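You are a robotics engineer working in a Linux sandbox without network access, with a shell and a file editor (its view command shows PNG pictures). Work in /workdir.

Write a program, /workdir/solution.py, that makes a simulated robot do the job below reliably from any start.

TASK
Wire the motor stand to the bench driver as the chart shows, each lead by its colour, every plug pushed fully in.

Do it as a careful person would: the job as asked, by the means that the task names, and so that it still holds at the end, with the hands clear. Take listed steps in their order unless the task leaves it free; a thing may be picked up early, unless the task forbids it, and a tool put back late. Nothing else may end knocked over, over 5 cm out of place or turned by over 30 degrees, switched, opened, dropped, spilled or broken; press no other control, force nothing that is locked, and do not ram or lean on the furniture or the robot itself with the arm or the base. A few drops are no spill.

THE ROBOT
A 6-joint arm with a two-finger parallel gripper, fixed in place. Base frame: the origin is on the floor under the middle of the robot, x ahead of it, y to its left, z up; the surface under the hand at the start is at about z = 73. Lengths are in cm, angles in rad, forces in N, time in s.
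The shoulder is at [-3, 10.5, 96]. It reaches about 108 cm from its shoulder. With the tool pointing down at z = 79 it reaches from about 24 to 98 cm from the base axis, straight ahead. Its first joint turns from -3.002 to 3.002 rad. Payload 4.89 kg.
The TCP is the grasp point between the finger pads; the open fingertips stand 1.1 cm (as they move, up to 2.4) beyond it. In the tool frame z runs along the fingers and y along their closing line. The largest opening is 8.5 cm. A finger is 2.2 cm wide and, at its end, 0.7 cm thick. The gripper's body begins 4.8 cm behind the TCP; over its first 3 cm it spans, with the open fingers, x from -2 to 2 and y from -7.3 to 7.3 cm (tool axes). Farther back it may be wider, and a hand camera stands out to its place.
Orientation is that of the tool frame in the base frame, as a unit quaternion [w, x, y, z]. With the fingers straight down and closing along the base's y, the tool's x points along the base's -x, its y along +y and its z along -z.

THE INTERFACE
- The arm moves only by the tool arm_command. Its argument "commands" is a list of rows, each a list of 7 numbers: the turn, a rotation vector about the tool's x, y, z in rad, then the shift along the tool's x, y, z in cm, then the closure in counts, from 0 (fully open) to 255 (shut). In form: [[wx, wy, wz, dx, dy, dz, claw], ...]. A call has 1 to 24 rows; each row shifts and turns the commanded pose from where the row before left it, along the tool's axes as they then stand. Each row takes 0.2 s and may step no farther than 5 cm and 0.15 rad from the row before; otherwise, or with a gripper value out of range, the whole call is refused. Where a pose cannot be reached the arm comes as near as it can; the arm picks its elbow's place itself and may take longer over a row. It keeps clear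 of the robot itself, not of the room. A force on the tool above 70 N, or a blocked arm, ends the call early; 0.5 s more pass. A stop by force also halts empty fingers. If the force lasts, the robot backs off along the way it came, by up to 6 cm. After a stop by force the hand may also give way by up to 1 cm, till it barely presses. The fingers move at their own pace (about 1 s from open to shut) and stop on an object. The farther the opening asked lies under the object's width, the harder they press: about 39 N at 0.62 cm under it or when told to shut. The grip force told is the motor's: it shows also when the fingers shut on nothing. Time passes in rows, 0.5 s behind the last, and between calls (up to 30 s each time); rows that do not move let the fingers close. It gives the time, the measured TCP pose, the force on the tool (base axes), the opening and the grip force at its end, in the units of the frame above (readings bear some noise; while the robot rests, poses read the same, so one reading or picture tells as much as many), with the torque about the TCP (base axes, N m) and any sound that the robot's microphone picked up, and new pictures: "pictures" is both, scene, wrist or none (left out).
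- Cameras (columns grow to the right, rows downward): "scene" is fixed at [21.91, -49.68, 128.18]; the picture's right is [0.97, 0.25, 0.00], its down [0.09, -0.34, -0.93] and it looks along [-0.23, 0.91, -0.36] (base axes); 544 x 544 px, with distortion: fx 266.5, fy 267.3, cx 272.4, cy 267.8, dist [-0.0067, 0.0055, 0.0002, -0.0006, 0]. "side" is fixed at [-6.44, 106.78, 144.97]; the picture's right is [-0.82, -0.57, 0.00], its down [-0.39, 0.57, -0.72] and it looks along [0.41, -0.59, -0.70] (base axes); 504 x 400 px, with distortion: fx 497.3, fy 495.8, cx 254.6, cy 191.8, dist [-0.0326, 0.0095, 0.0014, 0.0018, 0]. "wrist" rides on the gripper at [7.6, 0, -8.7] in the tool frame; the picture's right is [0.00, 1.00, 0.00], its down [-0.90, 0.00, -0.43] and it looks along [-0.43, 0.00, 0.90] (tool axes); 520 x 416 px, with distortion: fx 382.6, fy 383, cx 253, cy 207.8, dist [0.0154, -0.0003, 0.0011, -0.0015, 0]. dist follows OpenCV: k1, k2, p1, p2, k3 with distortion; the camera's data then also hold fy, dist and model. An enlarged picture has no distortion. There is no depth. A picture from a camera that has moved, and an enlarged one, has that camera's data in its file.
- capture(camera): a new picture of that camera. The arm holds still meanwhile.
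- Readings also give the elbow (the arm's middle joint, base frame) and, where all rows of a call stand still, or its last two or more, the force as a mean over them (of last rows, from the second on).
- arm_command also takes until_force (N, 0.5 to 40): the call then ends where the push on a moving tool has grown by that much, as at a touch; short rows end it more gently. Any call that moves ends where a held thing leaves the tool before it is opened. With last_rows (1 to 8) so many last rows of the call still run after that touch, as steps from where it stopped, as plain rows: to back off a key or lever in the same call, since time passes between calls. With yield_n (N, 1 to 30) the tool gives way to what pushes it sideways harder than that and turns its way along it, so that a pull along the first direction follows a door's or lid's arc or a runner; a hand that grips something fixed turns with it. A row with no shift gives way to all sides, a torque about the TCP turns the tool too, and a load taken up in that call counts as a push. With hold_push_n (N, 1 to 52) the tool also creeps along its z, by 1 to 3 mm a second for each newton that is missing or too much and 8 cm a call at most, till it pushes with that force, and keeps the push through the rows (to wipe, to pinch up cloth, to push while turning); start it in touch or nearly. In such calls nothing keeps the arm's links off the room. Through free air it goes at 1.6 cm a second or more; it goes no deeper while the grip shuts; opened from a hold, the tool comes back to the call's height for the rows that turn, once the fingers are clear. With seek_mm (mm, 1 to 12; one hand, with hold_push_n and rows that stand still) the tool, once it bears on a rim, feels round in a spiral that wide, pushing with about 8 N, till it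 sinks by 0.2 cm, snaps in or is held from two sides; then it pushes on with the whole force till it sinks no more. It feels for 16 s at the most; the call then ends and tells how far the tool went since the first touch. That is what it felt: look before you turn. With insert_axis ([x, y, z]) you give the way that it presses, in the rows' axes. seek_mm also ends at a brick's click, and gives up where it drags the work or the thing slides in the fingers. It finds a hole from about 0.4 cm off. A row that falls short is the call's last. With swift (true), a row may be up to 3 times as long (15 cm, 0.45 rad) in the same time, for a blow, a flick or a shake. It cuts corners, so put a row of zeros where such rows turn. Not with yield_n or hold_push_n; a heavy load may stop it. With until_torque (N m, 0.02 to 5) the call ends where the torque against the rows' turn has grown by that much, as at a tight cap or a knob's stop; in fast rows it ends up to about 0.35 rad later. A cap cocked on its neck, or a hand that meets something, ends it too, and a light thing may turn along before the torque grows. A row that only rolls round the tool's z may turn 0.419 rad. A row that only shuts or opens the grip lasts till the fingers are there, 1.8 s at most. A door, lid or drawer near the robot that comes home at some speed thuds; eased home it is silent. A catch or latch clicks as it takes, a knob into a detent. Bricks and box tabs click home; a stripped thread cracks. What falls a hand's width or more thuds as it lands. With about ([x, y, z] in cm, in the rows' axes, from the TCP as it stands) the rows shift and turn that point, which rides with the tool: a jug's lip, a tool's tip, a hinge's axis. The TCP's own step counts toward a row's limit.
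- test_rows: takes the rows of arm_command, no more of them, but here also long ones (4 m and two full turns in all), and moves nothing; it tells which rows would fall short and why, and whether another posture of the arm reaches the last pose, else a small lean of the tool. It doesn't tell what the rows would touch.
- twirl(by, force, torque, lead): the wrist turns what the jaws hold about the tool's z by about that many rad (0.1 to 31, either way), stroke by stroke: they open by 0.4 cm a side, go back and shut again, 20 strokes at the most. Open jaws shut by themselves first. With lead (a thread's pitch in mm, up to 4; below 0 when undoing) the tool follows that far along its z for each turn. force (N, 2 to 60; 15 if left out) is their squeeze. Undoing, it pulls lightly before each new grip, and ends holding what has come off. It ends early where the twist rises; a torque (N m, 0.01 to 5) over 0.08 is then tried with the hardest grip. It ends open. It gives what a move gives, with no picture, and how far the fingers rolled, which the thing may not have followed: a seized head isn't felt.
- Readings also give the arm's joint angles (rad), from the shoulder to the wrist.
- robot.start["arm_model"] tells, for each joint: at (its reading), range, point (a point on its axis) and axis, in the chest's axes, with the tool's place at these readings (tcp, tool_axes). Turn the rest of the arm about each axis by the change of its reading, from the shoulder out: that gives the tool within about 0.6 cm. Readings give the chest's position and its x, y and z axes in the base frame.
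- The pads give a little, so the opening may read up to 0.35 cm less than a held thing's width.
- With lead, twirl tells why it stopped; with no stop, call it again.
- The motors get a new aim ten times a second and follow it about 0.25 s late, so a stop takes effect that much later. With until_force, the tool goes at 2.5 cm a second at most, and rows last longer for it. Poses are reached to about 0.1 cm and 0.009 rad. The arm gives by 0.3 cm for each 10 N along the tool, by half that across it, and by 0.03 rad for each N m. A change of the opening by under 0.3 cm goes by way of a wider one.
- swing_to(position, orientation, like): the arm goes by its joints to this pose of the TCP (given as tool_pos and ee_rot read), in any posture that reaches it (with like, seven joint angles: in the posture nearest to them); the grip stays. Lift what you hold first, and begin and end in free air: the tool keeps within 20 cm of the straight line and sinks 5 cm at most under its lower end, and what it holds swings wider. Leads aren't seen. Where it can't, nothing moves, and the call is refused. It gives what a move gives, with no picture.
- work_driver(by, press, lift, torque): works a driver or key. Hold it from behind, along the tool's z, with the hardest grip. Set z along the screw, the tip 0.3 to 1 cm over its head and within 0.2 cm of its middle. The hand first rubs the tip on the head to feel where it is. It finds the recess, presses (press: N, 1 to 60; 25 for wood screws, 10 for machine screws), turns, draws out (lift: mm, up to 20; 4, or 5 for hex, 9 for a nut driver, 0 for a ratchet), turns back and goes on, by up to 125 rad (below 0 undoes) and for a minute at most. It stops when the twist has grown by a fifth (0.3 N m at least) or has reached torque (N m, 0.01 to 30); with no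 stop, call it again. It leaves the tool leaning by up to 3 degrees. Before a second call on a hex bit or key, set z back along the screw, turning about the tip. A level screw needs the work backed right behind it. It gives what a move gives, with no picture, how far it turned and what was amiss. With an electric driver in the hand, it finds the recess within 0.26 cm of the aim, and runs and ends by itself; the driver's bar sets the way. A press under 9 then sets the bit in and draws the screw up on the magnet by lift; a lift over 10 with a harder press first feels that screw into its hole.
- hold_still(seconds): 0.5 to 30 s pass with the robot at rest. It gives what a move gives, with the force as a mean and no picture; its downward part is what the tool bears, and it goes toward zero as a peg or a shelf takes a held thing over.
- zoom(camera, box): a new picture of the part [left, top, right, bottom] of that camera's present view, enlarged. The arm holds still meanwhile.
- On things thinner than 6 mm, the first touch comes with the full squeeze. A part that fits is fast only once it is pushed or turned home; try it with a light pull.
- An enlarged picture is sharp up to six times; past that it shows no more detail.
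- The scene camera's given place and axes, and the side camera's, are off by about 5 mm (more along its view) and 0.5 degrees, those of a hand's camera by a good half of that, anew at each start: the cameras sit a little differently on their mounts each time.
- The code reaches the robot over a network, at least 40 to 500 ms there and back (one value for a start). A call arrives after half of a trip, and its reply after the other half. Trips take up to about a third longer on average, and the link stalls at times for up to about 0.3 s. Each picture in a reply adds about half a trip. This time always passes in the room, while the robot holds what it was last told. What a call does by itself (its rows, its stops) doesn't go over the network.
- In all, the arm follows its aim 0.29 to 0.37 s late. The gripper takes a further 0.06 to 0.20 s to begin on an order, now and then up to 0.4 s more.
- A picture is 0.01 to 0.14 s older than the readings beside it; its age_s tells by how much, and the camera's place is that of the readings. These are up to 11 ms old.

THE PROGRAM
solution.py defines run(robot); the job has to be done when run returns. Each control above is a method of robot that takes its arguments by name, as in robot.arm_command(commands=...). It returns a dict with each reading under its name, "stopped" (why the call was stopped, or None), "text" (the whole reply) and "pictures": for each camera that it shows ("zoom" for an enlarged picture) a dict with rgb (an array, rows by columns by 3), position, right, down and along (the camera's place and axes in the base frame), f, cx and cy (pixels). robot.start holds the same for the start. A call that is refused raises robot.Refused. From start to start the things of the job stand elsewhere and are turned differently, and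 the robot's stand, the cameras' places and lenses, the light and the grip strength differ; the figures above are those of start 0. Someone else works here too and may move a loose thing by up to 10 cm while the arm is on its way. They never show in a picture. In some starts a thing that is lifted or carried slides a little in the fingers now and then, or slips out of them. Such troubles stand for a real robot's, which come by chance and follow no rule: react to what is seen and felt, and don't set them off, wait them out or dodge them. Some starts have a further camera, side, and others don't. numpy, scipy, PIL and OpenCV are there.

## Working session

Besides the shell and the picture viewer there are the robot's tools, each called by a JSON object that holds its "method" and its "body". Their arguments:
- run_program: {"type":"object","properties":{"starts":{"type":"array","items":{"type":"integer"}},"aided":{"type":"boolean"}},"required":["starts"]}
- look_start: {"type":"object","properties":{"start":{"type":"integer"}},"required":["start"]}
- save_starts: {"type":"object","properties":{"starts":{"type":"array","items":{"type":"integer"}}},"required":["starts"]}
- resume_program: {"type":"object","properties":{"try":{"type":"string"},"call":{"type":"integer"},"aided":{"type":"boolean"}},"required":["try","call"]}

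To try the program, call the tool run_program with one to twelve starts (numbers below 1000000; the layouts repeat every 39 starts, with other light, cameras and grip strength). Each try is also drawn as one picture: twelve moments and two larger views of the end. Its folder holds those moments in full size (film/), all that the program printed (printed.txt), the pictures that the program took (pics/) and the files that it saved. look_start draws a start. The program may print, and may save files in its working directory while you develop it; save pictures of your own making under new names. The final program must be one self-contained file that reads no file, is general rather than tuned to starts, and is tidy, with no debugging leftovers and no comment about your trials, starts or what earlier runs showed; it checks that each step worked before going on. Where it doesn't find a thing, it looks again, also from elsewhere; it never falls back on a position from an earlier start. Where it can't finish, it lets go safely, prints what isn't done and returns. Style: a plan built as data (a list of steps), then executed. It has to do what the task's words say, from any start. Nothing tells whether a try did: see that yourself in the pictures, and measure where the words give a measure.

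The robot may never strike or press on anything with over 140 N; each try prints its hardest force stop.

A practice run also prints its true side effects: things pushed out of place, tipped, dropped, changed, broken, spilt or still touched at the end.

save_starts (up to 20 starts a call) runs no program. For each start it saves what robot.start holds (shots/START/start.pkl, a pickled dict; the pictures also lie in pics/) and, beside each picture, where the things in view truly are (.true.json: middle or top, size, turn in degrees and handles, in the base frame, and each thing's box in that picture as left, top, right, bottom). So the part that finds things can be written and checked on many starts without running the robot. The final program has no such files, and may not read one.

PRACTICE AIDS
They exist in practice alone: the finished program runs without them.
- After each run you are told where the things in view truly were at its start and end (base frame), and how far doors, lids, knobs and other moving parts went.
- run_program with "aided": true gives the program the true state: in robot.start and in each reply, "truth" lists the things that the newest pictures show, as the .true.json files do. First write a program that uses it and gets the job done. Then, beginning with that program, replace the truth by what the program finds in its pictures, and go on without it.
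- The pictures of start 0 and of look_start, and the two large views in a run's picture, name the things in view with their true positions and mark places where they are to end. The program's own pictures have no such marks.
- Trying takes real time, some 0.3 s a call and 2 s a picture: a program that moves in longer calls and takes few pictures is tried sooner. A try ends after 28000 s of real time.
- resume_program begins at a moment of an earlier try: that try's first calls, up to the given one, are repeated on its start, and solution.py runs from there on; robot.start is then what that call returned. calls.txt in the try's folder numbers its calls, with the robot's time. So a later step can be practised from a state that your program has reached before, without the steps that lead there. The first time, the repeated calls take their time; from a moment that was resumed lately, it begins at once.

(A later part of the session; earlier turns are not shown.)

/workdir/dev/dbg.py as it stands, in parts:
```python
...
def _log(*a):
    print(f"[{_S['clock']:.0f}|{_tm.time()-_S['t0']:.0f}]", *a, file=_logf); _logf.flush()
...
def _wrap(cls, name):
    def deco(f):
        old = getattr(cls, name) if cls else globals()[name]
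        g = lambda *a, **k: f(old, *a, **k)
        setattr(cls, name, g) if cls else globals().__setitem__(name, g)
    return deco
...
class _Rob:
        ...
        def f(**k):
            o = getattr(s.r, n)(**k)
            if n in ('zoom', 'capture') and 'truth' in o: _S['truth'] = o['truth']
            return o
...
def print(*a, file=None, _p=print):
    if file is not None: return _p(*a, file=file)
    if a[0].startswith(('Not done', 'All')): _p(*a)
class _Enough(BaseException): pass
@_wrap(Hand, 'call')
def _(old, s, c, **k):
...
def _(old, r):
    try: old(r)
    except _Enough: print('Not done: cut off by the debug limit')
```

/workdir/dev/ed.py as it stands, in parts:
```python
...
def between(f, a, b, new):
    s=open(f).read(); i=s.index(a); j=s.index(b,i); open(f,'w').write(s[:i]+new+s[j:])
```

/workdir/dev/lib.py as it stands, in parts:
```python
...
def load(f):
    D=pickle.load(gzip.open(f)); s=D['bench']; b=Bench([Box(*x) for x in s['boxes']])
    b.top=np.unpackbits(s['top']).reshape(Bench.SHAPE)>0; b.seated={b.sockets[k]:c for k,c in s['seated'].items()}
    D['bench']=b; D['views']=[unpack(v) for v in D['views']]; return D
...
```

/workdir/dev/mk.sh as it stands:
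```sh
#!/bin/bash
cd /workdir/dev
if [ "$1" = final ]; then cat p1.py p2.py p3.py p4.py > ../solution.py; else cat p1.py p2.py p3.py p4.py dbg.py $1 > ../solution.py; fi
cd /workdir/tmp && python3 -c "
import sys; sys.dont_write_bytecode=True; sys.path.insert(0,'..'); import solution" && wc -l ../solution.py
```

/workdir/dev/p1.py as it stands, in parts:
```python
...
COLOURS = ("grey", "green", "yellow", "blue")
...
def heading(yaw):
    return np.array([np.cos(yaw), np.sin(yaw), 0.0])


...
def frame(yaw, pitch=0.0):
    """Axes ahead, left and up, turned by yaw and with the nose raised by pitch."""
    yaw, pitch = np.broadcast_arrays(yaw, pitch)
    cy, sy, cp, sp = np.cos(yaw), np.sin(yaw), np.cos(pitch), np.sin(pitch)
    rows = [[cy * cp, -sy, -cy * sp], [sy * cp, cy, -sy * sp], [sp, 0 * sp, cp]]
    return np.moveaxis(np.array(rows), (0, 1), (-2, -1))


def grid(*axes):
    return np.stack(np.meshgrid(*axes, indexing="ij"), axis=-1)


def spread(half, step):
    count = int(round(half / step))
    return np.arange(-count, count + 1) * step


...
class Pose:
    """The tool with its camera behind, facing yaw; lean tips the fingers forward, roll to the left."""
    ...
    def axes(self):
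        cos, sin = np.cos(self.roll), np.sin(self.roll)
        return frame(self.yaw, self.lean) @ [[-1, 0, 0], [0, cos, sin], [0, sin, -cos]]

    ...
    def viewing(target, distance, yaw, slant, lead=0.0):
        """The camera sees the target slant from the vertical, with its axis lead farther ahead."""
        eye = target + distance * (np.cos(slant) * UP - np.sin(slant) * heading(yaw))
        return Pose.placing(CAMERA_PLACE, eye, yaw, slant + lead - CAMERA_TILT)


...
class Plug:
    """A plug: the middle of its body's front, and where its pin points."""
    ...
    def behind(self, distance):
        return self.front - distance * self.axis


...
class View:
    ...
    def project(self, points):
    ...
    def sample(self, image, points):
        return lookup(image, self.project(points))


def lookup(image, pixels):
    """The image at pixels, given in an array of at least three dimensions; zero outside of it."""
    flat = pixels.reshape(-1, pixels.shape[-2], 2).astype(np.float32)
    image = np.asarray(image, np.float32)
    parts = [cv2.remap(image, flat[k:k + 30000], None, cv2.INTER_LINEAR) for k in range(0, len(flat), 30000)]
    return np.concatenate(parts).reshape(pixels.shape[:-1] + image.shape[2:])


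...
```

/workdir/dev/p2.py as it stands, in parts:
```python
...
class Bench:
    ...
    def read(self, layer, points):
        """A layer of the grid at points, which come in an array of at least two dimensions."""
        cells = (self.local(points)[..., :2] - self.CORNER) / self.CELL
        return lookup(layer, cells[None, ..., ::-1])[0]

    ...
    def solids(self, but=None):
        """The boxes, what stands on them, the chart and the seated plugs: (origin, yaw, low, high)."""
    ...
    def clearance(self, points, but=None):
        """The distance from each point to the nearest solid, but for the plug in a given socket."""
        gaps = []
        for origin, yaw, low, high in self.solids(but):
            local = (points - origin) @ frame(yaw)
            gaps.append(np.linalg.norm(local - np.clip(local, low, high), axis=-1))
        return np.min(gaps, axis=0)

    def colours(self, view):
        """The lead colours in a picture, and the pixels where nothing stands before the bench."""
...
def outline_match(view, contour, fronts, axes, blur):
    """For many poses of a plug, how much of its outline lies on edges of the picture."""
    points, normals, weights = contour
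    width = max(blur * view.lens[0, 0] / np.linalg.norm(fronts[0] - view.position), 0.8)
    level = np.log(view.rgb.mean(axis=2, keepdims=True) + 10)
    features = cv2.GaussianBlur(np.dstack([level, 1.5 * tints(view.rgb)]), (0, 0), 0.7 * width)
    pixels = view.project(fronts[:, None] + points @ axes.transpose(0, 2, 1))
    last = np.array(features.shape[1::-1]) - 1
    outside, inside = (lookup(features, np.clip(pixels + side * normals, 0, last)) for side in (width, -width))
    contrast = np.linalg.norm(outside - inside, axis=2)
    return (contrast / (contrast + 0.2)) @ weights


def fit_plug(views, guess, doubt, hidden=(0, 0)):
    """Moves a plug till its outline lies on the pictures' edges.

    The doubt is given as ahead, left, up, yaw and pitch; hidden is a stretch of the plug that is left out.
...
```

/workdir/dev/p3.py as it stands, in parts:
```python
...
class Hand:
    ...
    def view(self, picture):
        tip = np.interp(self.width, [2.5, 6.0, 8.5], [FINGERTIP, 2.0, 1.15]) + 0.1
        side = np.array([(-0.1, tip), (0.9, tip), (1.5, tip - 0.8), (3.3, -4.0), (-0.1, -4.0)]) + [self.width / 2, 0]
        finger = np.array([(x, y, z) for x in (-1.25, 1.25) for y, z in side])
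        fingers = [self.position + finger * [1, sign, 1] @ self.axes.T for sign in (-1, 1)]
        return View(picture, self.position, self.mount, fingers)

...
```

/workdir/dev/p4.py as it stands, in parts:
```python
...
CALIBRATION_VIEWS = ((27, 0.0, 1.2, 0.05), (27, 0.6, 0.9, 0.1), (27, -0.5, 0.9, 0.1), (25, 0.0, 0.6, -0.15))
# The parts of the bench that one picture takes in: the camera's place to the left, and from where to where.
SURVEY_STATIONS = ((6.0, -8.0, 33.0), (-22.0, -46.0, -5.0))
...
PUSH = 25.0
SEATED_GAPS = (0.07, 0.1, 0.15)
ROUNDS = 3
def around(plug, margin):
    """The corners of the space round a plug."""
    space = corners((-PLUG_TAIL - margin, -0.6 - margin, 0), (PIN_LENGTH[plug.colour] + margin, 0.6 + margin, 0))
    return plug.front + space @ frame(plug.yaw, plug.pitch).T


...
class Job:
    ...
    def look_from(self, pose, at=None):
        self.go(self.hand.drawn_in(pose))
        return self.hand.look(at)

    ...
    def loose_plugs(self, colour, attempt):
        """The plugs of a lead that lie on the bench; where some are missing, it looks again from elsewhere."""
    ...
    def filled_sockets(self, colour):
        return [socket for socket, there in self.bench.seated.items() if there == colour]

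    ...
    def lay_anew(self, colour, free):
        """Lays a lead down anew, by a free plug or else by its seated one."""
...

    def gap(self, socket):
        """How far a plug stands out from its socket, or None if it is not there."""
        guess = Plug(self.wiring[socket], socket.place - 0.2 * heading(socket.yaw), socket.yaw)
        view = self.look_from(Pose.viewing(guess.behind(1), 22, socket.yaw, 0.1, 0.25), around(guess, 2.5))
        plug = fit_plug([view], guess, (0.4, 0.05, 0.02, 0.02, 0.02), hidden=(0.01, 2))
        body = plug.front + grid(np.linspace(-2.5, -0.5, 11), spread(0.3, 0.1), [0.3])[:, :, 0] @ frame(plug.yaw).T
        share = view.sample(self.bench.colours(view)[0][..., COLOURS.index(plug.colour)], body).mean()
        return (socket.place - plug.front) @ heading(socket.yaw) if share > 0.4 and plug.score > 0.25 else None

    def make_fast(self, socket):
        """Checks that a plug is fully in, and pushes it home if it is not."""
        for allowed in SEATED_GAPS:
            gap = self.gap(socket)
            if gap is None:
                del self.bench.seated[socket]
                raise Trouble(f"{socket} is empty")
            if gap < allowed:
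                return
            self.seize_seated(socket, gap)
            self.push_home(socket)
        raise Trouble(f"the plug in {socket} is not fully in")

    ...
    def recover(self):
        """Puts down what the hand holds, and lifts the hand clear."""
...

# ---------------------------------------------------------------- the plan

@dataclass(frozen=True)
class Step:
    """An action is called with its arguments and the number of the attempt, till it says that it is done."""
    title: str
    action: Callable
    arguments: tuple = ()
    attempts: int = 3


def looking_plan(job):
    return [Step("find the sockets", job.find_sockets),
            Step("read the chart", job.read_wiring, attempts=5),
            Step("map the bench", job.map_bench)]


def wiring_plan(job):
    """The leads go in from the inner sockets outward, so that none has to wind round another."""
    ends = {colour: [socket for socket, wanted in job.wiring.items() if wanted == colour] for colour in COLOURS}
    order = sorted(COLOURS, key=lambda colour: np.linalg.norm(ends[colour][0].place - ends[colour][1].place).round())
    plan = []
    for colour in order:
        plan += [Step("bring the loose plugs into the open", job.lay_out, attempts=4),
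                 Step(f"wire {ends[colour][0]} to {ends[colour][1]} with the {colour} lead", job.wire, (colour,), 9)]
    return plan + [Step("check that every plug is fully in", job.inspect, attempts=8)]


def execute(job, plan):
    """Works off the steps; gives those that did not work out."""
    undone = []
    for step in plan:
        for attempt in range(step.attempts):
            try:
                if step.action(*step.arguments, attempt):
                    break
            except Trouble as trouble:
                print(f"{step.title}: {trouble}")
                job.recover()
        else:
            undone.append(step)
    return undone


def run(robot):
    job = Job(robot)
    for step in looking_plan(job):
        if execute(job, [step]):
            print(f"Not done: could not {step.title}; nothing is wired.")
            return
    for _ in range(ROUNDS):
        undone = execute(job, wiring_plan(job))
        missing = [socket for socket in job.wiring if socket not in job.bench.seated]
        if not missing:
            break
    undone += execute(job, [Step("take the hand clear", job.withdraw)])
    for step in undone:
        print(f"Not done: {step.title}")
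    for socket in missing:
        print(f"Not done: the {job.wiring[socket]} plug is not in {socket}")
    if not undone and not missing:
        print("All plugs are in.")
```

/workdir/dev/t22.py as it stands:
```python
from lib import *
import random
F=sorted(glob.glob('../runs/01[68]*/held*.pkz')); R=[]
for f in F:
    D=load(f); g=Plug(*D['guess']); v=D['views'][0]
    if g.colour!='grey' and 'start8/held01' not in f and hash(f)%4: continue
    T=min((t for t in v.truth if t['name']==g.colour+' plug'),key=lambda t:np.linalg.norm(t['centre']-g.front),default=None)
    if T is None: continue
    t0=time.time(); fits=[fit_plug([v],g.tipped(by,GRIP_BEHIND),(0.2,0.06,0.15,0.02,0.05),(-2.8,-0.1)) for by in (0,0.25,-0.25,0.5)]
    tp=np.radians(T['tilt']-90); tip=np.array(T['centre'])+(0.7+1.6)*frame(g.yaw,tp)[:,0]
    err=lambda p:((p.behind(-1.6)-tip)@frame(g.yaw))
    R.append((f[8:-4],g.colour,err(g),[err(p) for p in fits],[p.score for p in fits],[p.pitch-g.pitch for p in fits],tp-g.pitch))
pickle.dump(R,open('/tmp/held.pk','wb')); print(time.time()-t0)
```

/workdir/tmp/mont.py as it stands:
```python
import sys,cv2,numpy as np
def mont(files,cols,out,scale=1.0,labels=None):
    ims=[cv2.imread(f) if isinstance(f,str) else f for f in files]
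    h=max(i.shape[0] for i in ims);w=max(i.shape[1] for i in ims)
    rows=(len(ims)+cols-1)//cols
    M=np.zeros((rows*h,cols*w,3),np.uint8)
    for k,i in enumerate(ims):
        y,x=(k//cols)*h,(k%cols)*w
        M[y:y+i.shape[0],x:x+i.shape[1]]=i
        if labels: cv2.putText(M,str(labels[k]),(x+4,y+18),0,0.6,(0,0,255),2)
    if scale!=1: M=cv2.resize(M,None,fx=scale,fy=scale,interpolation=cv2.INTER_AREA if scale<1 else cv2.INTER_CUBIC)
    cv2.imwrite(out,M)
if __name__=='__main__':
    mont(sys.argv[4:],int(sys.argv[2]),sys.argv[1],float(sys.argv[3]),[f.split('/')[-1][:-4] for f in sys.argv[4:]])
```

```bash
cd /workdir/dev; cat p1.py; cat lib.py
```

```text
"""Wire the motor stand to the bench driver as the chart shows, each lead by its colour.

The hand camera finds the sockets, calibrates itself on them and reads the chart. The wiring
becomes a list of steps, one for each plug, which is then worked off. Lengths are in cm, angles
in rad and forces in N.
"""
from dataclasses import astuple, dataclass, replace
from functools import cache
from itertools import product
from typing import Callable

import cv2
import numpy as np
from numpy.lib.stride_tricks import sliding_window_view
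from scipy import ndimage
from scipy.optimize import least_squares
from scipy.spatial.distance import cdist
from scipy.spatial.transform import Rotation

UP = np.array([0.0, 0.0, 1.0])
COLOURS = ("grey", "green", "yellow", "blue")

# The boxes. Sockets are named from left to right, as one faces them.
SOCKET_NAMES = {"driver": ("AUX", "U", "V", "W", "ANGLE"), "stand": ("ANGLE", "A", "B", "C")}
GREY_SOCKETS = ("AUX", "ANGLE")
SOCKET_PITCH = 3.5
SOCKET_HEIGHT = 4.0
BOX_MARGIN = 2.0
BOX_DEPTH = 8.0
BOX_HEIGHT = 8.0
ROUGH_BENCH_Z = 73.0

# The leads. Places on a plug count back from the front of its body.
PLUG_RADIUS = 0.6
BODY_LENGTH = 3.0
PLUG_TAIL = 3.85
OVER_CABLE = 0.48
PIN_LENGTH = {"grey": 1.4, "green": 1.6, "yellow": 1.6, "blue": 1.6}

# The hand.
CAMERA_PLACE = np.array([7.6, 0.0, -8.7])
CAMERA_TILT = np.radians(25.5)
CLIPPED = 248
FINGERTIP = 2.37
WIDE_OPEN = 8.7
ASTRIDE = 2.1
NARROW = 1.7
SHUT = 0.0
# From the fingertips up, with the fingers nearly shut: the tool's z, and the half sizes in x and y.
HAND_OUTLINE = ((2.37, 1.1, 1.8), (1.6, 1.1, 2.4), (-1.5, 1.4, 2.6), (-2.5, 1.45, 4.4), (-4.0, 1.95, 5.2),
                (-7.3, 1.95, 6.7), (-10.3, 3.8, 4.0), (-22.0, 4.2, 4.2))
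HAND_FITTINGS = (((6.3, -1.6, -12.0), (10.0, 1.6, -8.3)), ((-5.4, -1.8, -12.0), (-3.0, 1.8, -8.4)))

# The arm.
WRIST_LENGTH = 24.2
WRIST_ASIDE = 13.4
WRIST_AHEAD = 10.0
ARM_REACH = 80.5
BODY_RADIUS = 33.0
WRIST_TURN = 2.9


class Trouble(Exception):
    """A step did not work out."""


# ---------------------------------------------------------------- geometry

def heading(yaw):
    return np.array([np.cos(yaw), np.sin(yaw), 0.0])


def bearing(vector):
    return np.arctan2(vector[..., 1], vector[..., 0])


def wrap(angle):
    return (angle + np.pi) % (2 * np.pi) - np.pi


def frame(yaw, pitch=0.0):
    """Axes ahead, left and up, turned by yaw and with the nose raised by pitch."""
    yaw, pitch = np.broadcast_arrays(yaw, pitch)
    cy, sy, cp, sp = np.cos(yaw), np.sin(yaw), np.cos(pitch), np.sin(pitch)
    rows = [[cy * cp, -sy, -cy * sp], [sy * cp, cy, -sy * sp], [sp, 0 * sp, cp]]
    return np.moveaxis(np.array(rows), (0, 1), (-2, -1))


def grid(*axes):
    return np.stack(np.meshgrid(*axes, indexing="ij"), axis=-1)


def spread(half, step):
    count = int(round(half / step))
    return np.arange(-count, count + 1) * step


def corners(low, high):
    return grid(*np.transpose([low, high])).reshape(-1, 3)


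def disc(radius):
    size = 2 * int(round(radius)) + 1
    return cv2.getStructuringElement(cv2.MORPH_ELLIPSE, (size, size))


@dataclass(frozen=True)
class Pose:
    """The tool with its camera behind, facing yaw; lean tips the fingers forward, roll to the left."""
    position: np.ndarray
    yaw: float
    lean: float = 0.0
    roll: float = 0.0

    @property
    def axes(self):
        cos, sin = np.cos(self.roll), np.sin(self.roll)
        return frame(self.yaw, self.lean) @ [[-1, 0, 0], [0, cos, sin], [0, sin, -cos]]

    def shifted(self, by):
        return replace(self, position=self.position + by)

    def towards(self, other, share):
        return Pose(*(a + share * (b - a) for a, b in zip(astuple(self), astuple(other))))

    @staticmethod
    def placing(tool_point, at, *angles):
        """The pose that brings a point of the tool frame to a place."""
        return Pose(at - Pose(at, *angles).axes @ tool_point, *angles)

    @staticmethod
    def viewing(target, distance, yaw, slant, lead=0.0):
        """The camera sees the target slant from the vertical, with its axis lead farther ahead."""
        eye = target + distance * (np.cos(slant) * UP - np.sin(slant) * heading(yaw))
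        return Pose.placing(CAMERA_PLACE, eye, yaw, slant + lead - CAMERA_TILT)


@dataclass(frozen=True)
class Box:
    """A box: the middle of its row of sockets, and the heading that leads into them."""
    name: str
    middle: np.ndarray
    yaw: float

    @property
    def half_width(self):
        return (len(SOCKET_NAMES[self.name]) - 1) * SOCKET_PITCH / 2 + BOX_MARGIN

    @property
    def sockets(self):
        names = SOCKET_NAMES[self.name]
        left = heading(self.yaw + np.pi / 2)
        return [Socket(self.name, name, self.middle + left * SOCKET_PITCH * ((len(names) - 1) / 2 - k), self.yaw)
                for k, name in enumerate(names)]


@dataclass(frozen=True, eq=False)
class Socket:
    box: str
    name: str
    place: np.ndarray
    yaw: float

    def __str__(self):
        return f"{self.box} {self.name}"


@dataclass(frozen=True, eq=False)
class Plug:
    """A plug: the middle of its body's front, and where its pin points."""
    colour: str
    front: np.ndarray
    yaw: float
    pitch: float = 0.0
    score: float = 0.0

    @property
    def axis(self):
        return frame(self.yaw, self.pitch)[:, 0]

    def behind(self, distance):
        return self.front - distance * self.axis


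# ---------------------------------------------------------------- pictures

class View:
    """A picture of the hand camera, placed by the tool's reading and the camera's mount."""

    def __init__(self, picture, tool_position, mount, fingers):
        self.rgb = np.asarray(picture["rgb"], np.float32)
        self.lens = np.array([[picture["f"], 0, picture["cx"]],
                              [0, picture.get("fy", picture["f"]), picture["cy"]], [0, 0, 1.0]])
        self.dist = np.asarray(picture.get("dist", np.zeros(5)), float)
        self.told_axes = np.array([picture["right"], picture["down"], picture["along"]], float).T
        self.tool_position = tool_position
        self.fingers = fingers
        self.set_mount(mount)

    def set_mount(self, mount):
        self.position = self.tool_position + self.told_axes @ mount[:3]
        self.axes = self.told_axes @ Rotation.from_rotvec(mount[3:]).as_matrix()

    def project(self, points):
        local = (points - self.position) @ self.axes
        depth = np.maximum(local[..., 2], 0.1)
        x, y = np.clip(local[..., 0] / depth, -2, 2), np.clip(local[..., 1] / depth, -2, 2)
        k1, k2, p1, p2, _ = self.dist
        r2 = x * x + y * y
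        gain = 1 + k1 * r2 + k2 * r2 * r2
        u = x * gain + 2 * p1 * x * y + p2 * (r2 + 2 * x * x)
        v = y * gain + 2 * p2 * x * y + p1 * (r2 + 2 * y * y)
        return np.stack([u, v], axis=-1) * np.diag(self.lens)[:2] + self.lens[:2, 2]

    def outline(self, points):
        """The convex outline of points, as a mask."""
        mask = np.zeros(self.rgb.shape[:2], np.uint8)
        cv2.fillConvexPoly(mask, cv2.convexHull(self.project(points).round().astype(np.int32)), 1)
        return mask > 0

    def unhidden(self):
        """The pixels that the fingers leave free."""
        return ~(self.outline(self.fingers[0]) | self.outline(self.fingers[1]))

    def sample(self, image, points):
        return lookup(image, self.project(points))


def lookup(image, pixels):
    """The image at pixels, given in an array of at least three dimensions; zero outside of it."""
    flat = pixels.reshape(-1, pixels.shape[-2], 2).astype(np.float32)
    image = np.asarray(image, np.float32)
    parts = [cv2.remap(image, flat[k:k + 30000], None, cv2.INTER_LINEAR) for k in range(0, len(flat), 30000)]
    return np.concatenate(parts).reshape(pixels.shape[:-1] + image.shape[2:])


# ---------------------------------------------------------------- sockets

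def socket_template(grey, step):
    radius = np.linalg.norm(grid(spread(1.05, step), spread(1.05, step)), axis=-1)
    collar = 0.6 if grey else 0.1
    shades = np.interp(radius, [0.18, 0.24, 0.27, 0.32, 0.77, 0.83], [0.1, 0.8, 0.8, collar, collar, 1.0])
    return shades.astype(np.float32)


def upright_patch(middle, yaw, half_width, half_height, step):
    offsets = grid(spread(half_height, step), spread(half_width, step))
    return middle + offsets[..., :1] * UP + offsets[..., 1:] * heading(yaw + np.pi / 2)


def find_boxes(view, yaw):
    """Sweeps an upright plane through the picture for rows of sockets; gives the boxes by name."""
    step, reach = 0.07, 42.0
    shade = view.rgb.mean(axis=2)
    origin = np.append(view.position[:2], ROUGH_BENCH_Z + SOCKET_HEIGHT)
    templates = [socket_template(grey, step) for grey in (False, True)]
    scores, places = [], []
    for ahead in np.arange(10.0, 55.0, 0.15):
        patch = upright_patch(origin + ahead * heading(yaw), yaw, reach, 1.05, step)
        strip = view.sample(shade, patch)
        scores.append([cv2.matchTemplate(strip, t, cv2.TM_CCOEFF_NORMED)[0] for t in templates])
        places.append(patch[len(patch) // 2, len(patch) // 2:][:len(scores[0][0])])
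    dark, grey = np.moveaxis(np.nan_to_num(scores), 1, 0)
    places = np.array(places)

    best = np.maximum(dark, grey)
    peaks = (best > 0.72) & (best == ndimage.maximum_filter(best, (11, 21)))
    darks, greys = places[peaks & (dark > grey)], places[peaks & (grey > dark)]
    boxes = {}
    for middle in darks:
        for left in darks:
            across = left - middle
            row_yaw = np.arctan2(across[1], across[0]) - np.pi / 2
            if abs(np.linalg.norm(across) - SOCKET_PITCH) > 0.4 or abs(wrap(row_yaw - yaw)) > 0.7:
                continue

            def has(points, count):
                return len(points) > 0 and cdist([middle + count * across], points).min() < 0.4 * abs(count)

            if has(darks, -1) and has(greys, 2):
                name = "driver" if has(greys, -2) else "stand"
                boxes[name] = Box(name, middle if name == "driver" else middle + across / 2, wrap(row_yaw))
    return boxes


def spot_socket(view, socket, reach=1.2):
    """The pixel of an empty socket's middle, sought round where it is expected, or None."""
    step = 0.03
    patch = upright_patch(socket.place, socket.yaw, reach + 1.05, reach + 1.05, step)
    template = socket_template(socket.name in GREY_SOCKETS, step)
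    score = cv2.matchTemplate(view.sample(view.rgb.mean(axis=2), patch), template, cv2.TM_CCOEFF_NORMED)
    row, column = np.unravel_index(np.argmax(score), score.shape)
    if score[row, column] < 0.85 or min(row, column) == 0 or max(row, column) == len(score) - 1:
        return None
    if view.sample(view.unhidden(), patch)[row:row + len(template), column:column + len(template)].min() < 0.5:
        return None

    def summit(before, peak, after):
        return 0.5 * (before - after) / min(before - 2 * peak + after, -1e-9)

    up = (row + summit(*score[row - 1:row + 2, column]) - len(score) // 2) * step
    left = (column + summit(*score[row, column - 1:column + 2]) - len(score) // 2) * step
    return view.project(socket.place + up * UP + left * heading(socket.yaw + np.pi / 2))


def calibrate(views, boxes, mount):
    """Fits the camera's mount and both boxes to the sockets seen; gives them and the misfit in pixels."""
    sockets = [s for box in boxes for s in box.sockets]
    seen = [(view, k, spot_socket(view, socket)) for view in views for k, socket in enumerate(sockets)]
    seen = [sighting for sighting in seen if sighting[2] is not None]
    if any(sum(sockets[k].box == box.name for _, k, _ in seen) < 8 for box in boxes):
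        raise Trouble("too few sockets are in view")

    def unpack(x):
        return [Box(box.name, x[6 + 4 * k:9 + 4 * k], x[9 + 4 * k]) for k, box in enumerate(boxes)]

    def misfit(x):
        for view in views:
            view.set_mount(x[:6])
        places = [s.place for box in unpack(x) for s in box.sockets]
        errors = [view.project(places[k]) - pixel for view, k, pixel in seen]
        return np.concatenate(errors + [(x[:6] - mount) / [1, 1, 1, 0.02, 0.02, 0.02]])

    guess = np.concatenate([mount] + [np.append(box.middle, box.yaw) for box in boxes])
    fit = least_squares(misfit, guess, loss="soft_l1", f_scale=0.5, x_scale="jac")
    return fit.x[:6], unpack(fit.x), np.median(np.abs(misfit(fit.x)))


# ---------------------------------------------------------------- chart

def chart_dots(view, faintest):
    """The chart's row of socket dots, from left to right as one faces it, or None."""
    darkest = cv2.GaussianBlur(view.rgb.min(axis=2), (0, 0), 0.7)
    paper = cv2.morphologyEx(darkest, cv2.MORPH_CLOSE, disc(15))
    ink = (darkest < faintest * paper).astype(np.uint8)
    depth = cv2.GaussianBlur(cv2.distanceTransform(ink, cv2.DIST_L2, 5), (0, 0), 1.0)
    _, _, stats, centres = cv2.connectedComponentsWithStats((depth > 3.8).astype(np.uint8))
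    dots = centres[stats[:, 2:4].max(axis=1) < 16]
    count = sum(len(names) for names in SOCKET_NAMES.values())
    split = len(SOCKET_NAMES["driver"]) - 1
    for first in dots:
        for last in dots:
            length = np.linalg.norm(last - first)
            if first[0] - last[0] < 120:
                continue
            along = (last - first) / length
            ahead, aside = (dots - first) @ along, (dots - first) @ [along[1], -along[0]]
            row = np.flatnonzero((np.abs(aside) < 3) & (ahead > -1) & (ahead < length + 1))
            if len(row) != count:
                continue
            row = row[np.argsort(ahead[row])]
            gaps = np.diff(ahead[row])
            even = np.delete(gaps, split)
            if 15 < even.max() < 1.3 * even.min() and 1.3 < gaps[split] / even.mean() < 3:
                return dots[row]
    return None


def read_chart(view):
    """For each colour its socket on the stand and on the driver, or None if the chart is not clear."""
    rows = (chart_dots(view, faintest) for faintest in (0.7, 0.8, 0.88, 0.6))
    dots = next((row for row in rows if row is not None), None)
    if dots is None:
        return None
    right = (dots[-1] - dots[0]) / np.linalg.norm(dots[-1] - dots[0])
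    below = np.array([-right[1], right[0]])
    pitch = np.median(np.linalg.norm(np.diff(dots, axis=0), axis=1))
    offsets = grid(np.linspace(0.56, 0.66, 4), spread(0.3, 0.02)) * pitch
    labels = [(box, name) for box in ("driver", "stand") for name in SOCKET_NAMES[box]]
    wiring = {}
    for dot, label in zip(dots, labels):
        profile = lookup(view.rgb, dot + offsets[..., :1] * below + offsets[..., 1:] * right).mean(axis=0)
        paper = profile[np.argmax(profile.min(axis=1))]
        red, green, blue = line = profile[np.argmin(profile.min(axis=1))] / np.maximum(paper, 1)
        if line.min() > 0.88:
            continue
        if line.max() < 1.3 * line.min():
            colour = "grey"
        elif blue > max(red, green):
            colour = "blue"
        else:
            colour = "green" if green > red else "yellow"
        wiring.setdefault(colour, []).append(label)
    complete = all([box for box, _ in wiring.get(colour, [])] == ["driver", "stand"] for colour in COLOURS)
    return wiring if complete else None

import sys,glob,gzip,pickle,time
sys.path.insert(0,'/workdir/tmp')
from mont import mont
exec(''.join(open(f'/workdir/dev/p{k}.py').read() for k in (1,2,3,4)))
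np.set_printoptions(precision=2,suppress=True,linewidth=170)
def unpack(d):
    v=View.__new__(View); v.__dict__.update(d); v.rgb=d['rgb'].astype(np.float32); return v
def load(f):
    D=pickle.load(gzip.open(f)); s=D['bench']; b=Bench([Box(*x) for x in s['boxes']])
    b.top=np.unpackbits(s['top']).reshape(Bench.SHAPE)>0; b.seated={b.sockets[k]:c for k,c in s['seated'].items()}
    D['bench']=b; D['views']=[unpack(v) for v in D['views']]; return D
src=open('/workdir/dev/dbg.py').read(); exec(src[src.index('def _drawfit'):src.index("@_wrap(None, 'fit_plug')")]); exec(src[src.index('def _draw(ov'):src.index("@_wrap(Job, 'survey')")])
bgr=lambda v: v.rgb[...,::-1].astype(np.uint8).copy()
def jview(f):
    import json
    J=json.load(open(f[:-4]+'.json')); J['rgb']=cv2.imread(f)[...,::-1]; far=np.array(J['position'])+np.array([[0,0,-.2],[0,.001,-.2],[.001,0,-.2]])+5*np.array(J['down'])
    return View(J,np.array(J['position']),np.zeros(6),[far,far])
def paint(L):
    pal=np.array([[255,255,255],[0,200,0],[0,220,255],[255,80,0]],np.float32)
    I=40+L[...,4:5]*np.array([0,0,110]); return np.clip(I*(1-L[...,:4].max(2,keepdims=True))+L[...,:4]@pal,0,255).astype(np.uint8)
draw=_draw; drawfit=_drawfit
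```

```bash
cd /workdir/runs; for s in 5017 5030 5055 5020 24; do echo == $s; grep -B1 -h "gap " 022_start$s/log.txt | grep -v '^--' | paste - - | sed -E 's/moved \[[^]]*\]//; s/ +/ /g' | awk '{print}' | cut -c1-170 | awk -v s=$s '{g=$NF; if (g+0>0.03 || (s==24 && /grey/)) print}'; done; grep -c snap 022_*/log.txt; grep -h -B8 -A8 "gap stand ANGLE 0.12" 022_start5017/log.txt | cut -c1-200
```

```text
== 5017
[168|253] fit#8 grey z 4.00 yaw 0.01 pitch -0.00 score 0.38 truth-est [-0.1 -0.08 -0.01] tilt 90	[168|253] gap stand ANGLE 0.12
[378|505] fit#21 yellow z 4.00 yaw -0.00 pitch 0.00 score 0.81 truth-est [-0.04 -0.03 -0.01] tilt 89	[378|505] gap driver U 0.05
[588|765] fit#41 yellow z 4.00 yaw 0.00 pitch 0.01 score 0.81 truth-est [-0.03 -0. 0. ] tilt 90	[588|765] gap driver U 0.06
== 5030
[540|671] fit#26 yellow z 4.00 yaw -0.00 pitch 0.01 score 0.84 truth-est [-0.04 -0.11 0.01] tilt 89	[540|671] gap stand B 0.04
[612|799] fit#30 blue z 4.00 yaw -0.00 pitch 0.01 score 0.77 truth-est [ 0.01 -0.06 0.01] tilt 90	[612|800] gap driver V 0.14
[708|909] fit#37 yellow z 4.00 yaw -0.00 pitch 0.00 score 0.84 truth-est [-0.02 -0.01 0.01] tilt 90	[708|909] gap stand B 0.07
[719|920] fit#41 green z 3.99 yaw -0.01 pitch 0.00 score 0.80 truth-est [ 0.03 -0.05 0.02] tilt 90	[719|920] gap driver W 0.04
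== 5055
[670|908] fit#36 blue z 4.02 yaw 0.01 pitch -0.01 score 0.74 truth-est [-0.01 0.06 -0.03] tilt 89	[670|908] gap stand C 0.07
[672|910] fit#37 blue z 4.02 yaw 0.02 pitch -0.01 score 0.73 truth-est [-0.02 0.06 -0.03] tilt 89	[672|910] gap stand C 0.07
[675|912] fit#38 yellow z 4.01 yaw 0.00 pitch 0.00 score 0.84 truth-est [-0.02 0.01 -0.01] tilt 90	[675|913] gap stand B 0.04
== 5020
[552|734] fit#30 blue z 3.98 yaw -0.00 pitch -0.00 score 0.73 truth-est [-0. -0.08 0.09] tilt 89	[552|734] gap stand C 0.07
[624|826] fit#35 blue z 3.98 yaw -0.01 pitch 0.01 score 0.73 truth-est [-0. -0.09 0.1 ] tilt 90	[624|826] gap stand C 0.06
== 24
[201|296] fit#6 grey z 4.01 yaw 0.01 pitch -0.02 score 0.40 truth-est [-0.22 -0.03 -0.04] tilt 89	[201|296] gap stand ANGLE -0.07
[272|388] fit#10 grey z 4.00 yaw 0.00 pitch -0.01 score 0.40 truth-est [-0.08 -0.07 -0.02] tilt 89	[272|388] gap driver ANGLE -0.01
[876|1146] fit#44 grey z 4.02 yaw 0.00 pitch -0.01 score 0.40 truth-est [-0.21 -0.04 -0.04] tilt 90	[876|1146] gap stand ANGLE -0.06
[880|1149] fit#45 grey z 4.00 yaw -0.00 pitch -0.02 score 0.42 truth-est [-0.19 -0.1 -0.02] tilt 90	[880|1149] gap driver ANGLE -0.02
[890|1159] fit#48 yellow z 3.99 yaw 0.00 pitch 0.01 score 0.77 truth-est [-0.03 -0.07 0.01] tilt 90	[890|1160] gap driver U 0.04
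022_start24/log.txt:8
022_start5004/log.txt:7
022_start5009/log.txt:8
022_start5011/log.txt:8
022_start5014/log.txt:8
022_start5017/log.txt:8
022_start5020/log.txt:8
022_start5030/log.txt:8
022_start5045/log.txt:8
022_start5053/log.txt:8
022_start5055/log.txt:8
022_start5057/log.txt:8
[122|199]   fit#6 grey moved [ 0.09 -0.02 -0.22] z 0.48 yaw -0.89 pitch 0.01 score 0.39 truth-est [-0.22 -0.03  0.12] tilt 90
[129|202]    stop [34.43 36.05 75.41] F [-0.23  0.25  1.37] w 2.2 stopped in row 12: the force on the tool changed by as much as was asked; the commanded pose now lies on the r []
[130|204]   seize [ 0.06 -0.07  0.05] z 75.43 lean 0.00 roll 0.00 yaw -0.89 open 2.10 width 1.21
[146|227]   fit#7 grey moved [ 0.07  0.01 -0.07] z 6.78 yaw 0.00 pitch 0.02 score 0.45 truth-est [-0.29 -0.05  0.22] tilt 89
[159|243]    stop [42.79 47.78 79.09] F [-7.91  0.08 -0.68] w 1.21 stopped in row 3: it sank and bears again, or is held from two sides; the commanded pose is now the measured o []
[161|246]    stop [42.9  47.78 79.09] F [-2.1  0.1  2.1] w 1.21 stopped in row 9: the force on the tool changed by as much as was asked; the commanded pose now lies on the ro ['heard: snap']
[166|251]   pressed [ 0.33 -0.11]
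[168|253]   fit#8 grey moved [0.08 0.01 0.01] z 4.00 yaw 0.01 pitch -0.00 score 0.38 truth-est [-0.1  -0.08 -0.01] tilt 90
[168|253]   gap stand ANGLE 0.12
[178|259]   seize [ 0.04 -0.04 -0.15] z 78.65 lean -0.00 roll 0.00 yaw 0.00 open 2.10 width 1.19
[180|262]    stop [42.75 47.71 78.69] F [-3.1 -0.8  0.3] w 1.19 stopped in row 10: the force on the tool changed by as much as was asked; the commanded pose now lies on the r []
[185|266]   pressed [0.29 0.13]
[187|269]   fit#9 grey moved [ 0.24 -0.01  0.  ] z 4.00 yaw 0.00 pitch -0.01 score 0.40 truth-est [-0.15 -0.06 -0.01] tilt 90
[187|269]   gap stand ANGLE -0.04
[197|278] map#10 gree[-2,25] gree[-6,-16] yell[-14,19] yell[-14,-22] blue[-18,23] blue[-20,-18]
[206|288]   fit#11 green moved [ 0.01 -0.01 -0.11] z 0.59 yaw 1.48 pitch -0.02 score 0.71 truth-est [-0.07  0.03 -0.01] tilt 90
[215|294]    stop [42.27 76.36 75.42] F [-0.64  1.58  2.72] w 2.13 stopped in row 12: the force on the tool changed by as much as was asked; the commanded pose now lies on the r []
```

```bash
cd /workdir/runs; cat > ../tmp/gaps.py <<'E'
import re,glob,sys,numpy as np
for d in sorted(glob.glob('/workdir/runs/'+sys.argv[1])):
    L=open(d+'/log.txt').read().split('\n'); out=[]
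    for a,b in zip(L,L[1:]):
        m=re.search(r'gap (\w+) (\w+) (\S+)',b); t=re.search(r'fit#\d+ (\w+).*truth-est \[ *(\S+)',a)
        if m and t and m[3]!='None':
            g=float(m[3]); tg=g-(float(t[2])+(0.1 if t[1]=='grey' else 0)); out.append((m[1][0]+m[2],g,tg))
    print(d.split('/')[-1],' '.join(f'{n[:3]}:{int(round(100*tg))}({int(round(100*g))})' for n,g,tg in out[-8:]))
E
python3 ../tmp/gaps.py '022_*'; python3 ../tmp/gaps.py '018_*'; python3 - <<'E'
import gzip,pickle
D=pickle.load(gzip.open('/workdir/runs/022_start24/'+sorted(f for f in __import__('os').listdir('/workdir/runs/022_start24') if f.startswith('held'))[-1]))
for t in D['views'][0]['truth']: print(t)
E
```

```text
022_start24 sC:-4(-5) sB:-4(-5) sA:-5(-2) sAN:5(-6) dAN:7(-2) dW:-3(-2) dV:-4(-3) dU:7(4)
022_start5004 dAN:1(0) sAN:1(-3) dW:0(-4) sA:2(-3) dU:-3(-7) sB:3(-4)
022_start5009 sC:0(0) sB:-1(-1) sA:-1(-2) sAN:-1(-3) dAN:-3(-3) dW:-3(-2) dV:-4(-3) dU:-4(-5)
022_start5011 sC:3(-3) sB:3(-1) sA:1(-2) sAN:0(-2) dAN:1(-2) dW:1(-2) dV:-1(-3) dU:-1(-6)
022_start5014 sC:-3(-7) sB:-3(-8) sA:-3(-8) sAN:-4(-7) dAN:-2(-5) dW:-2(-5) dV:-2(-3) dU:-1(-6)
022_start5017 sC:4(-2) sB:3(-4) sA:2(-5) sAN:1(-5) dAN:1(-2) dW:9(2) dV:-1(-4) dU:9(6)
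022_start5020 sC:6(6) sB:-3(-1) sA:-3(2) sAN:-4(0) dAN:-5(-1) dW:5(2) dV:6(-1) dU:5(-5)
022_start5030 sC:-2(-6) sB:9(7) sA:0(-5) sAN:0(0) dAN:1(1) dW:1(4) dV:3(-1) dU:3(0)
022_start5045 sC:-5(-7) sB:-5(-7) sA:-3(-2) sAN:-3(0) dAN:-1(1) dW:1(1) dV:2(4) dU:3(5)
022_start5053 sC:-3(2) sB:-2(1) sA:-3(1) sAN:-3(2) dAN:-4(2) dW:6(2) dV:-3(3) dU:-4(0)
022_start5055 sC:9(7) sB:6(4) sA:14(3) sAN:2(2) dAN:-1(-3) dW:7(-6) dV:-5(-7) dU:-8(-9)
022_start5057 sC:1(-3) sB:1(-2) sA:2(0) sAN:1(-3) dAN:3(-2) dW:3(-1) dV:2(-3) dU:3(-5)
018_start1 sC:4(-2) sB:2(-5) sA:1(-5) sAN:0(-6) dAN:3(-3) dW:3(-5) dV:2(-4) dU:2(-4)
018_start15 sC:-3(-5) sB:-3(-10) sA:-3(-7) sAN:-2(-5) dAN:-2(-4) dW:8(-7) dV:8(0) dU:8(-5)
018_start22 sC:-1(-6) sB:-1(-6) sA:-1(-8) sAN:-2(-7) dAN:-1(-6) dW:-1(-2) dV:0(-5) dU:0(-4)
018_start24 sC:-4(-1) sA:-4(-3) dW:7(1) dV:-3(-2) sC:-3(-1) sA:-5(-3) dW:7(4) dV:-2(-2)
018_start30 sC:-1(-4) sB:-1(-5) sA:-1(-5) sAN:-1(-3) dAN:-3(-3) dW:-3(-4) dV:-2(-5) dU:-2(-6)
018_start33 sC:-1(0) sB:-1(-1) sA:-1(-2) sAN:0(0) dAN:0(0) dW:0(6) dV:1(4) dU:1(-1)
018_start36 sC:-3(-7) sB:-2(-10) sA:-1(-3) sAN:-1(-6) dAN:-1(-8) dW:1(-6) dV:2(-9) dU:3(-7)
018_start6 sC:0(0) sB:-1(-1) sA:-1(6) sAN:-2(-3) dAN:-2(3) dW:-2(2) dV:-3(-1) dU:-3(-4)
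018_start7 sC:-1(-1) sB:-1(-4) sA:-1(-4) sAN:-1(-3) dAN:-3(-6) dW:-2(4) dV:-3(0) dU:-3(-6)
018_start8 sC:1(-2) sB:1(-7) sA:2(-5) sAN:2(-4) dAN:1(-6) dW:2(-5) dV:3(-4) dU:3(-5)
{'name': 'green lead', 'centre': [33.4, 56.4, 75.1], 'corners': [[30.3, 61.3, 74.2], [29.6, 52.1, 73.6], [40.9, 49.3, 77.0], [40.9, 63.5, 77.0]], 'top_z': 77.1}
{'name': 'green plug', 'centre': [43.9, 63.5, 77.0], 'size': [1.2, 1.2, 4.6], 'yaw': 89.0, 'tilt': 90, 'foot_top_z': [76.1, 77.9]}
{'name': 'green plug', 'centre': [43.9, 49.3, 77.0], 'size': [1.2, 1.2, 4.6], 'yaw': 90.0, 'tilt': 90, 'foot_top_z': [76.1, 77.9]}
{'name': 'grey lead', 'centre': [33.2, 57.7, 75.3], 'corners': [[27.4, 57.6, 73.9], [40.8, 52.7, 77.0], [40.8, 60.0, 77.0], [29.3, 62.6, 74.4]], 'top_z': 77.0}
{'name': 'grey plug', 'centre': [43.7, 60.0, 77.0], 'size': [1.2, 1.2, 4.4], 'yaw': -108.0, 'tilt': 90, 'foot_top_z': [76.4, 77.6]}
{'name': 'grey plug', 'centre': [43.7, 52.8, 77.0], 'size': [1.2, 1.2, 4.4], 'yaw': -56.0, 'tilt': 90, 'foot_top_z': [76.4, 77.6]}
{'name': 'yellow lead', 'centre': [35.1, 58.0, 76.0], 'corners': [[36.2, 69.0, 76.4], [34.5, 49.4, 75.8], [40.9, 45.8, 77.0], [40.8, 70.5, 77.0]], 'top_z': 77.0}
{'name': 'yellow plug', 'centre': [43.8, 70.5, 77.0], 'size': [1.2, 1.2, 4.6], 'yaw': 86.0, 'tilt': 90, 'foot_top_z': [76.4, 77.6]}
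{'name': 'yellow plug', 'centre': [43.9, 45.8, 77.0], 'size': [1.2, 1.2, 4.6], 'yaw': 93.0, 'tilt': 90, 'foot_top_z': [76.4, 77.6]}
{'name': 'blue lead', 'centre': [33.9, 55.1, 76.6], 'corners': [[32.0, 64.2, 77.5], [39.1, 42.5, 77.0], [40.9, 42.3, 77.0], [37.3, 66.9, 80.0]], 'top_z': 80.0}
{'name': 'blue plug', 'centre': [40.3, 66.9, 80.1], 'size': [1.2, 1.2, 4.6], 'yaw': 90.0, 'tilt': 91, 'foot_top_z': [79.5, 80.8]}
{'name': 'blue plug', 'centre': [43.9, 42.3, 77.0], 'size': [1.2, 1.2, 4.6], 'yaw': 90.0, 'tilt': 90, 'foot_top_z': [76.4, 77.6]}
{'name': 'wiring chart', 'centre': [64.4, 56.5, 86.3], 'size': [42.0, 19.3, 26.5], 'yaw': -90.0, 'tilt': 0, 'foot_top_z': [73.0, 99.5]}
{'name': 'bearing carton', 'centre': [24.6, 95.5, 74.0], 'size': [5.0, 4.0, 2.0], 'yaw': 7.0, 'tilt': 0, 'foot_top_z': [73.0, 75.0]}
{'name': 'brown spares box right lid wing', 'centre': [36.7, 104.1, 73.1], 'handles': [[37.8, 102.7, 73.1]], 'moves': 'turns', 'axis': [-1.0, 0.0, 0.0], 'pivot': [36.4, 105.8, 73.1], 'now': 0.0, 'shut_open': [90.0, 0.0]}
{'name': 'brown spares box right back ear', 'centre': [27.9, 103.0, 73.1], 'handles': [[29.9, 103.4, 73.1]], 'moves': 'turns', 'axis': [0.0, -1.0, 0.0], 'pivot': [25.2, 102.9, 73.1], 'now': 0.0, 'shut_open': [90.0, 0.0]}
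```

```bash
cd /workdir/dev; cat ed.py; mkdir -p bak22; cp p?.py bak22/; python3 - <<'E'
import re
def sub(f,a,b):
    s=open(f).read(); assert s.count(a)==1,(f,a,s.count(a)); open(f,'w').write(s.replace(a,b))
sub('p1.py','''    def project(self, points):
        local =''','''    def project(self, points):
        if np.size(points) > BATCH and len(points) > 1:
            return np.concatenate([self.project(half) for half in np.array_split(points, 2)])
        local =''')
sub('p1.py','''COLOURS = ("grey", "green", "yellow", "blue")
''','''COLOURS = ("grey", "green", "yellow", "blue")
# Large arrays are worked off in parts of so many numbers, to spare memory.
BATCH = 60000
''')
sub('p2.py','''    pixels = view.project(fronts[:, None] + points @ axes.transpose(0, 2, 1))
    last = np.array(features.shape[1::-1]) - 1
    outside, inside = (lookup(features, np.clip(pixels + side * normals, 0, last)) for side in (width, -width))
    contrast = np.linalg.norm(outside - inside, axis=2)
    return (contrast / (contrast + 0.2)) @ weights
''','''    last = np.array(features.shape[1::-1]) - 1
    scores = []
    for part in np.array_split(np.arange(len(fronts)), len(fronts) * points.size // BATCH + 1):
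        pixels = view.project(fronts[part, None] + points @ axes[part].transpose(0, 2, 1))
        outside, inside = (lookup(features, np.clip(pixels + side * normals, 0, last)) for side in (width, -width))
        contrast = np.linalg.norm(outside - inside, axis=2)
        scores.append((contrast / (contrast + 0.2)) @ weights)
    return np.concatenate(scores)
''')
sub('p2.py','''        gaps = []
        for origin, yaw, low, high in self.solids(but):
            local = (points - origin) @ frame(yaw)
            gaps.append(np.linalg.norm(local - np.clip(local, low, high), axis=-1))
        return np.min(gaps, axis=0)
''','''        gaps = np.inf
        for origin, yaw, low, high in self.solids(but):
            local = (points - origin) @ frame(yaw)
            gaps = np.minimum(gaps, np.linalg.norm(local - np.clip(local, low, high), axis=-1))
        return gaps
''')
sub('p4.py','SEATED_GAPS = (0.07, 0.1, 0.15)','SEATED_GAPS = (0.06, 0.1, 0.15)')
E
python3 t22.py
```

```text
def sub(f, a, b):
    s=open(f).read(); assert s.count(a)==1,(f,a,s.count(a)); open(f,'w').write(s.replace(a,b))
def between(f, a, b, new):
    s=open(f).read(); i=s.index(a); j=s.index(b,i); open(f,'w').write(s[:i]+new+s[j:])
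(95, 95)
load kept 16 peak 31 MB 0.71s rss (122, 125)
overlook kept 12 peak 61 MB 0.73s rss (128, 188)
plugs kept 0 peak 15 MB 2.20s rss (144, 188)
overlook kept 12 peak 61 MB 0.38s rss (140, 202)
plugs kept 0 peak 14 MB 1.70s rss (155, 202)
overlook kept 12 peak 61 MB 0.46s rss (167, 213)
plugs kept 0 peak 14 MB 2.22s rss (167, 213)
clear kept 3 peak 44 MB 0.39s rss (167, 213)
fit kept 0 peak 9 MB 0.60s rss (186, 213)
fit kept 0 peak 9 MB 0.74s rss (186, 213)
```

```bash
cd /workdir/dev; python3 - <<'E'
from ed import *
between('p4.py','    def gap(self, socket):','    def make_fast','''    def gap(self, socket):
        """How far a plug stands out from its socket, or None if it is not seen there from any side."""
        guess = Plug(self.wiring[socket], socket.place - 0.2 * heading(socket.yaw), socket.yaw)
        for turn, slant in SOCKET_VIEWS:
            pose = Pose.viewing(guess.behind(1), 22, socket.yaw + turn, slant, 0.25)
            view = self.look_from(pose, around(guess, 2.5))
            plug = fit_plug([view], guess, (0.4, 0.05, 0.02, 0.02, 0.02), hidden=(0.01, 2))
            body = grid(np.linspace(-2.5, -0.5, 11), spread(0.3, 0.1), [0.3])[:, :, 0] @ frame(plug.yaw).T
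            colour = self.bench.colours(view)[0][..., COLOURS.index(plug.colour)]
            if view.sample(colour, plug.front + body).mean() > 0.4 and plug.score > 0.25:
                return (socket.place - plug.front) @ heading(socket.yaw)
        return None

''')
sub('p4.py','''# The parts of the bench that one''','''# The views of a plug in its socket, the best first: turn and slant.
SOCKET_VIEWS = ((0.0, 0.1), (0.4, 0.25), (-0.4, 0.25))
# The parts of the bench that one''')
between('p4.py','# ---------------------------------------------------------------- the plan','def looking_plan','''# ---------------------------------------------------------------- the plan

# What ends an attempt: a check that fails, or a picture that a search can make nothing of.
MISHAPS = (Trouble, ArithmeticError, LookupError, ValueError, cv2.error)


@dataclass(frozen=True)
class Step:
    """An action is called with its arguments and the number of the attempt, till it says that it is done."""
    title: str
    action: Callable
    arguments: tuple = ()
    attempts: int = 3
    needed: bool = True


''')
sub('p4.py','job.lay_out, attempts=4)','job.lay_out, attempts=4, needed=False)')
between('p4.py','def execute(job, plan):','def run(robot):','''def execute(job, plan):
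    """Works off the steps; gives the needed ones that did not work out."""
    undone = []
    for step in plan:
        for attempt in range(step.attempts):
            try:
                if step.action(*step.arguments, attempt):
                    break
            except MISHAPS as mishap:
                print(f"{step.title}: {mishap}")
                with suppress(Trouble):
                    job.recover()
        else:
            undone.append(step)
    return [step for step in undone if step.needed]


''')
sub('p1.py','from dataclasses','from contextlib import suppress\nfrom dataclasses')
sub('p1.py','one for each plug, which','one for each lead, which')
sub('dbg.py',"""    if a[0].startswith(('Not done', 'All')): _p(*a)""","""    if a[0].startswith(('Not done', 'All')): _p(*a)
    elif sys.exc_info()[0] not in (None, Trouble):
        import traceback; _log('TROUBLE EXC', traceback.format_exc()); _p('EXC', *a)""")
sub('dbg.py',"""    try: old(r)
""","""    try: old(r); import resource; _log('end; peak MB', resource.getrusage(0).ru_maxrss >> 10)
""")
E
cat > x_unplug.py <<'E'
_once = []
@_wrap(Job, 'wire')
def _(old, s, colour, attempt):
    if colour == 'green' and len(s.filled_sockets(colour)) == 1 and not _once:
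        _once.append(1); s.loose_plugs(colour, 0); s.lay_anew(colour, []); return False
    if colour == 'yellow':
        global SOCKET_VIEWS
        for V in ((0.4, 0.25), (-0.4, 0.25)):
            SOCKET_VIEWS = (V,)
            for k in list(s.bench.seated): s.gap(k)
        raise _Enough()
    return old(s, colour, attempt)
E
./mk.sh x_unplug.py
```

```text
1527 ../solution.py
```

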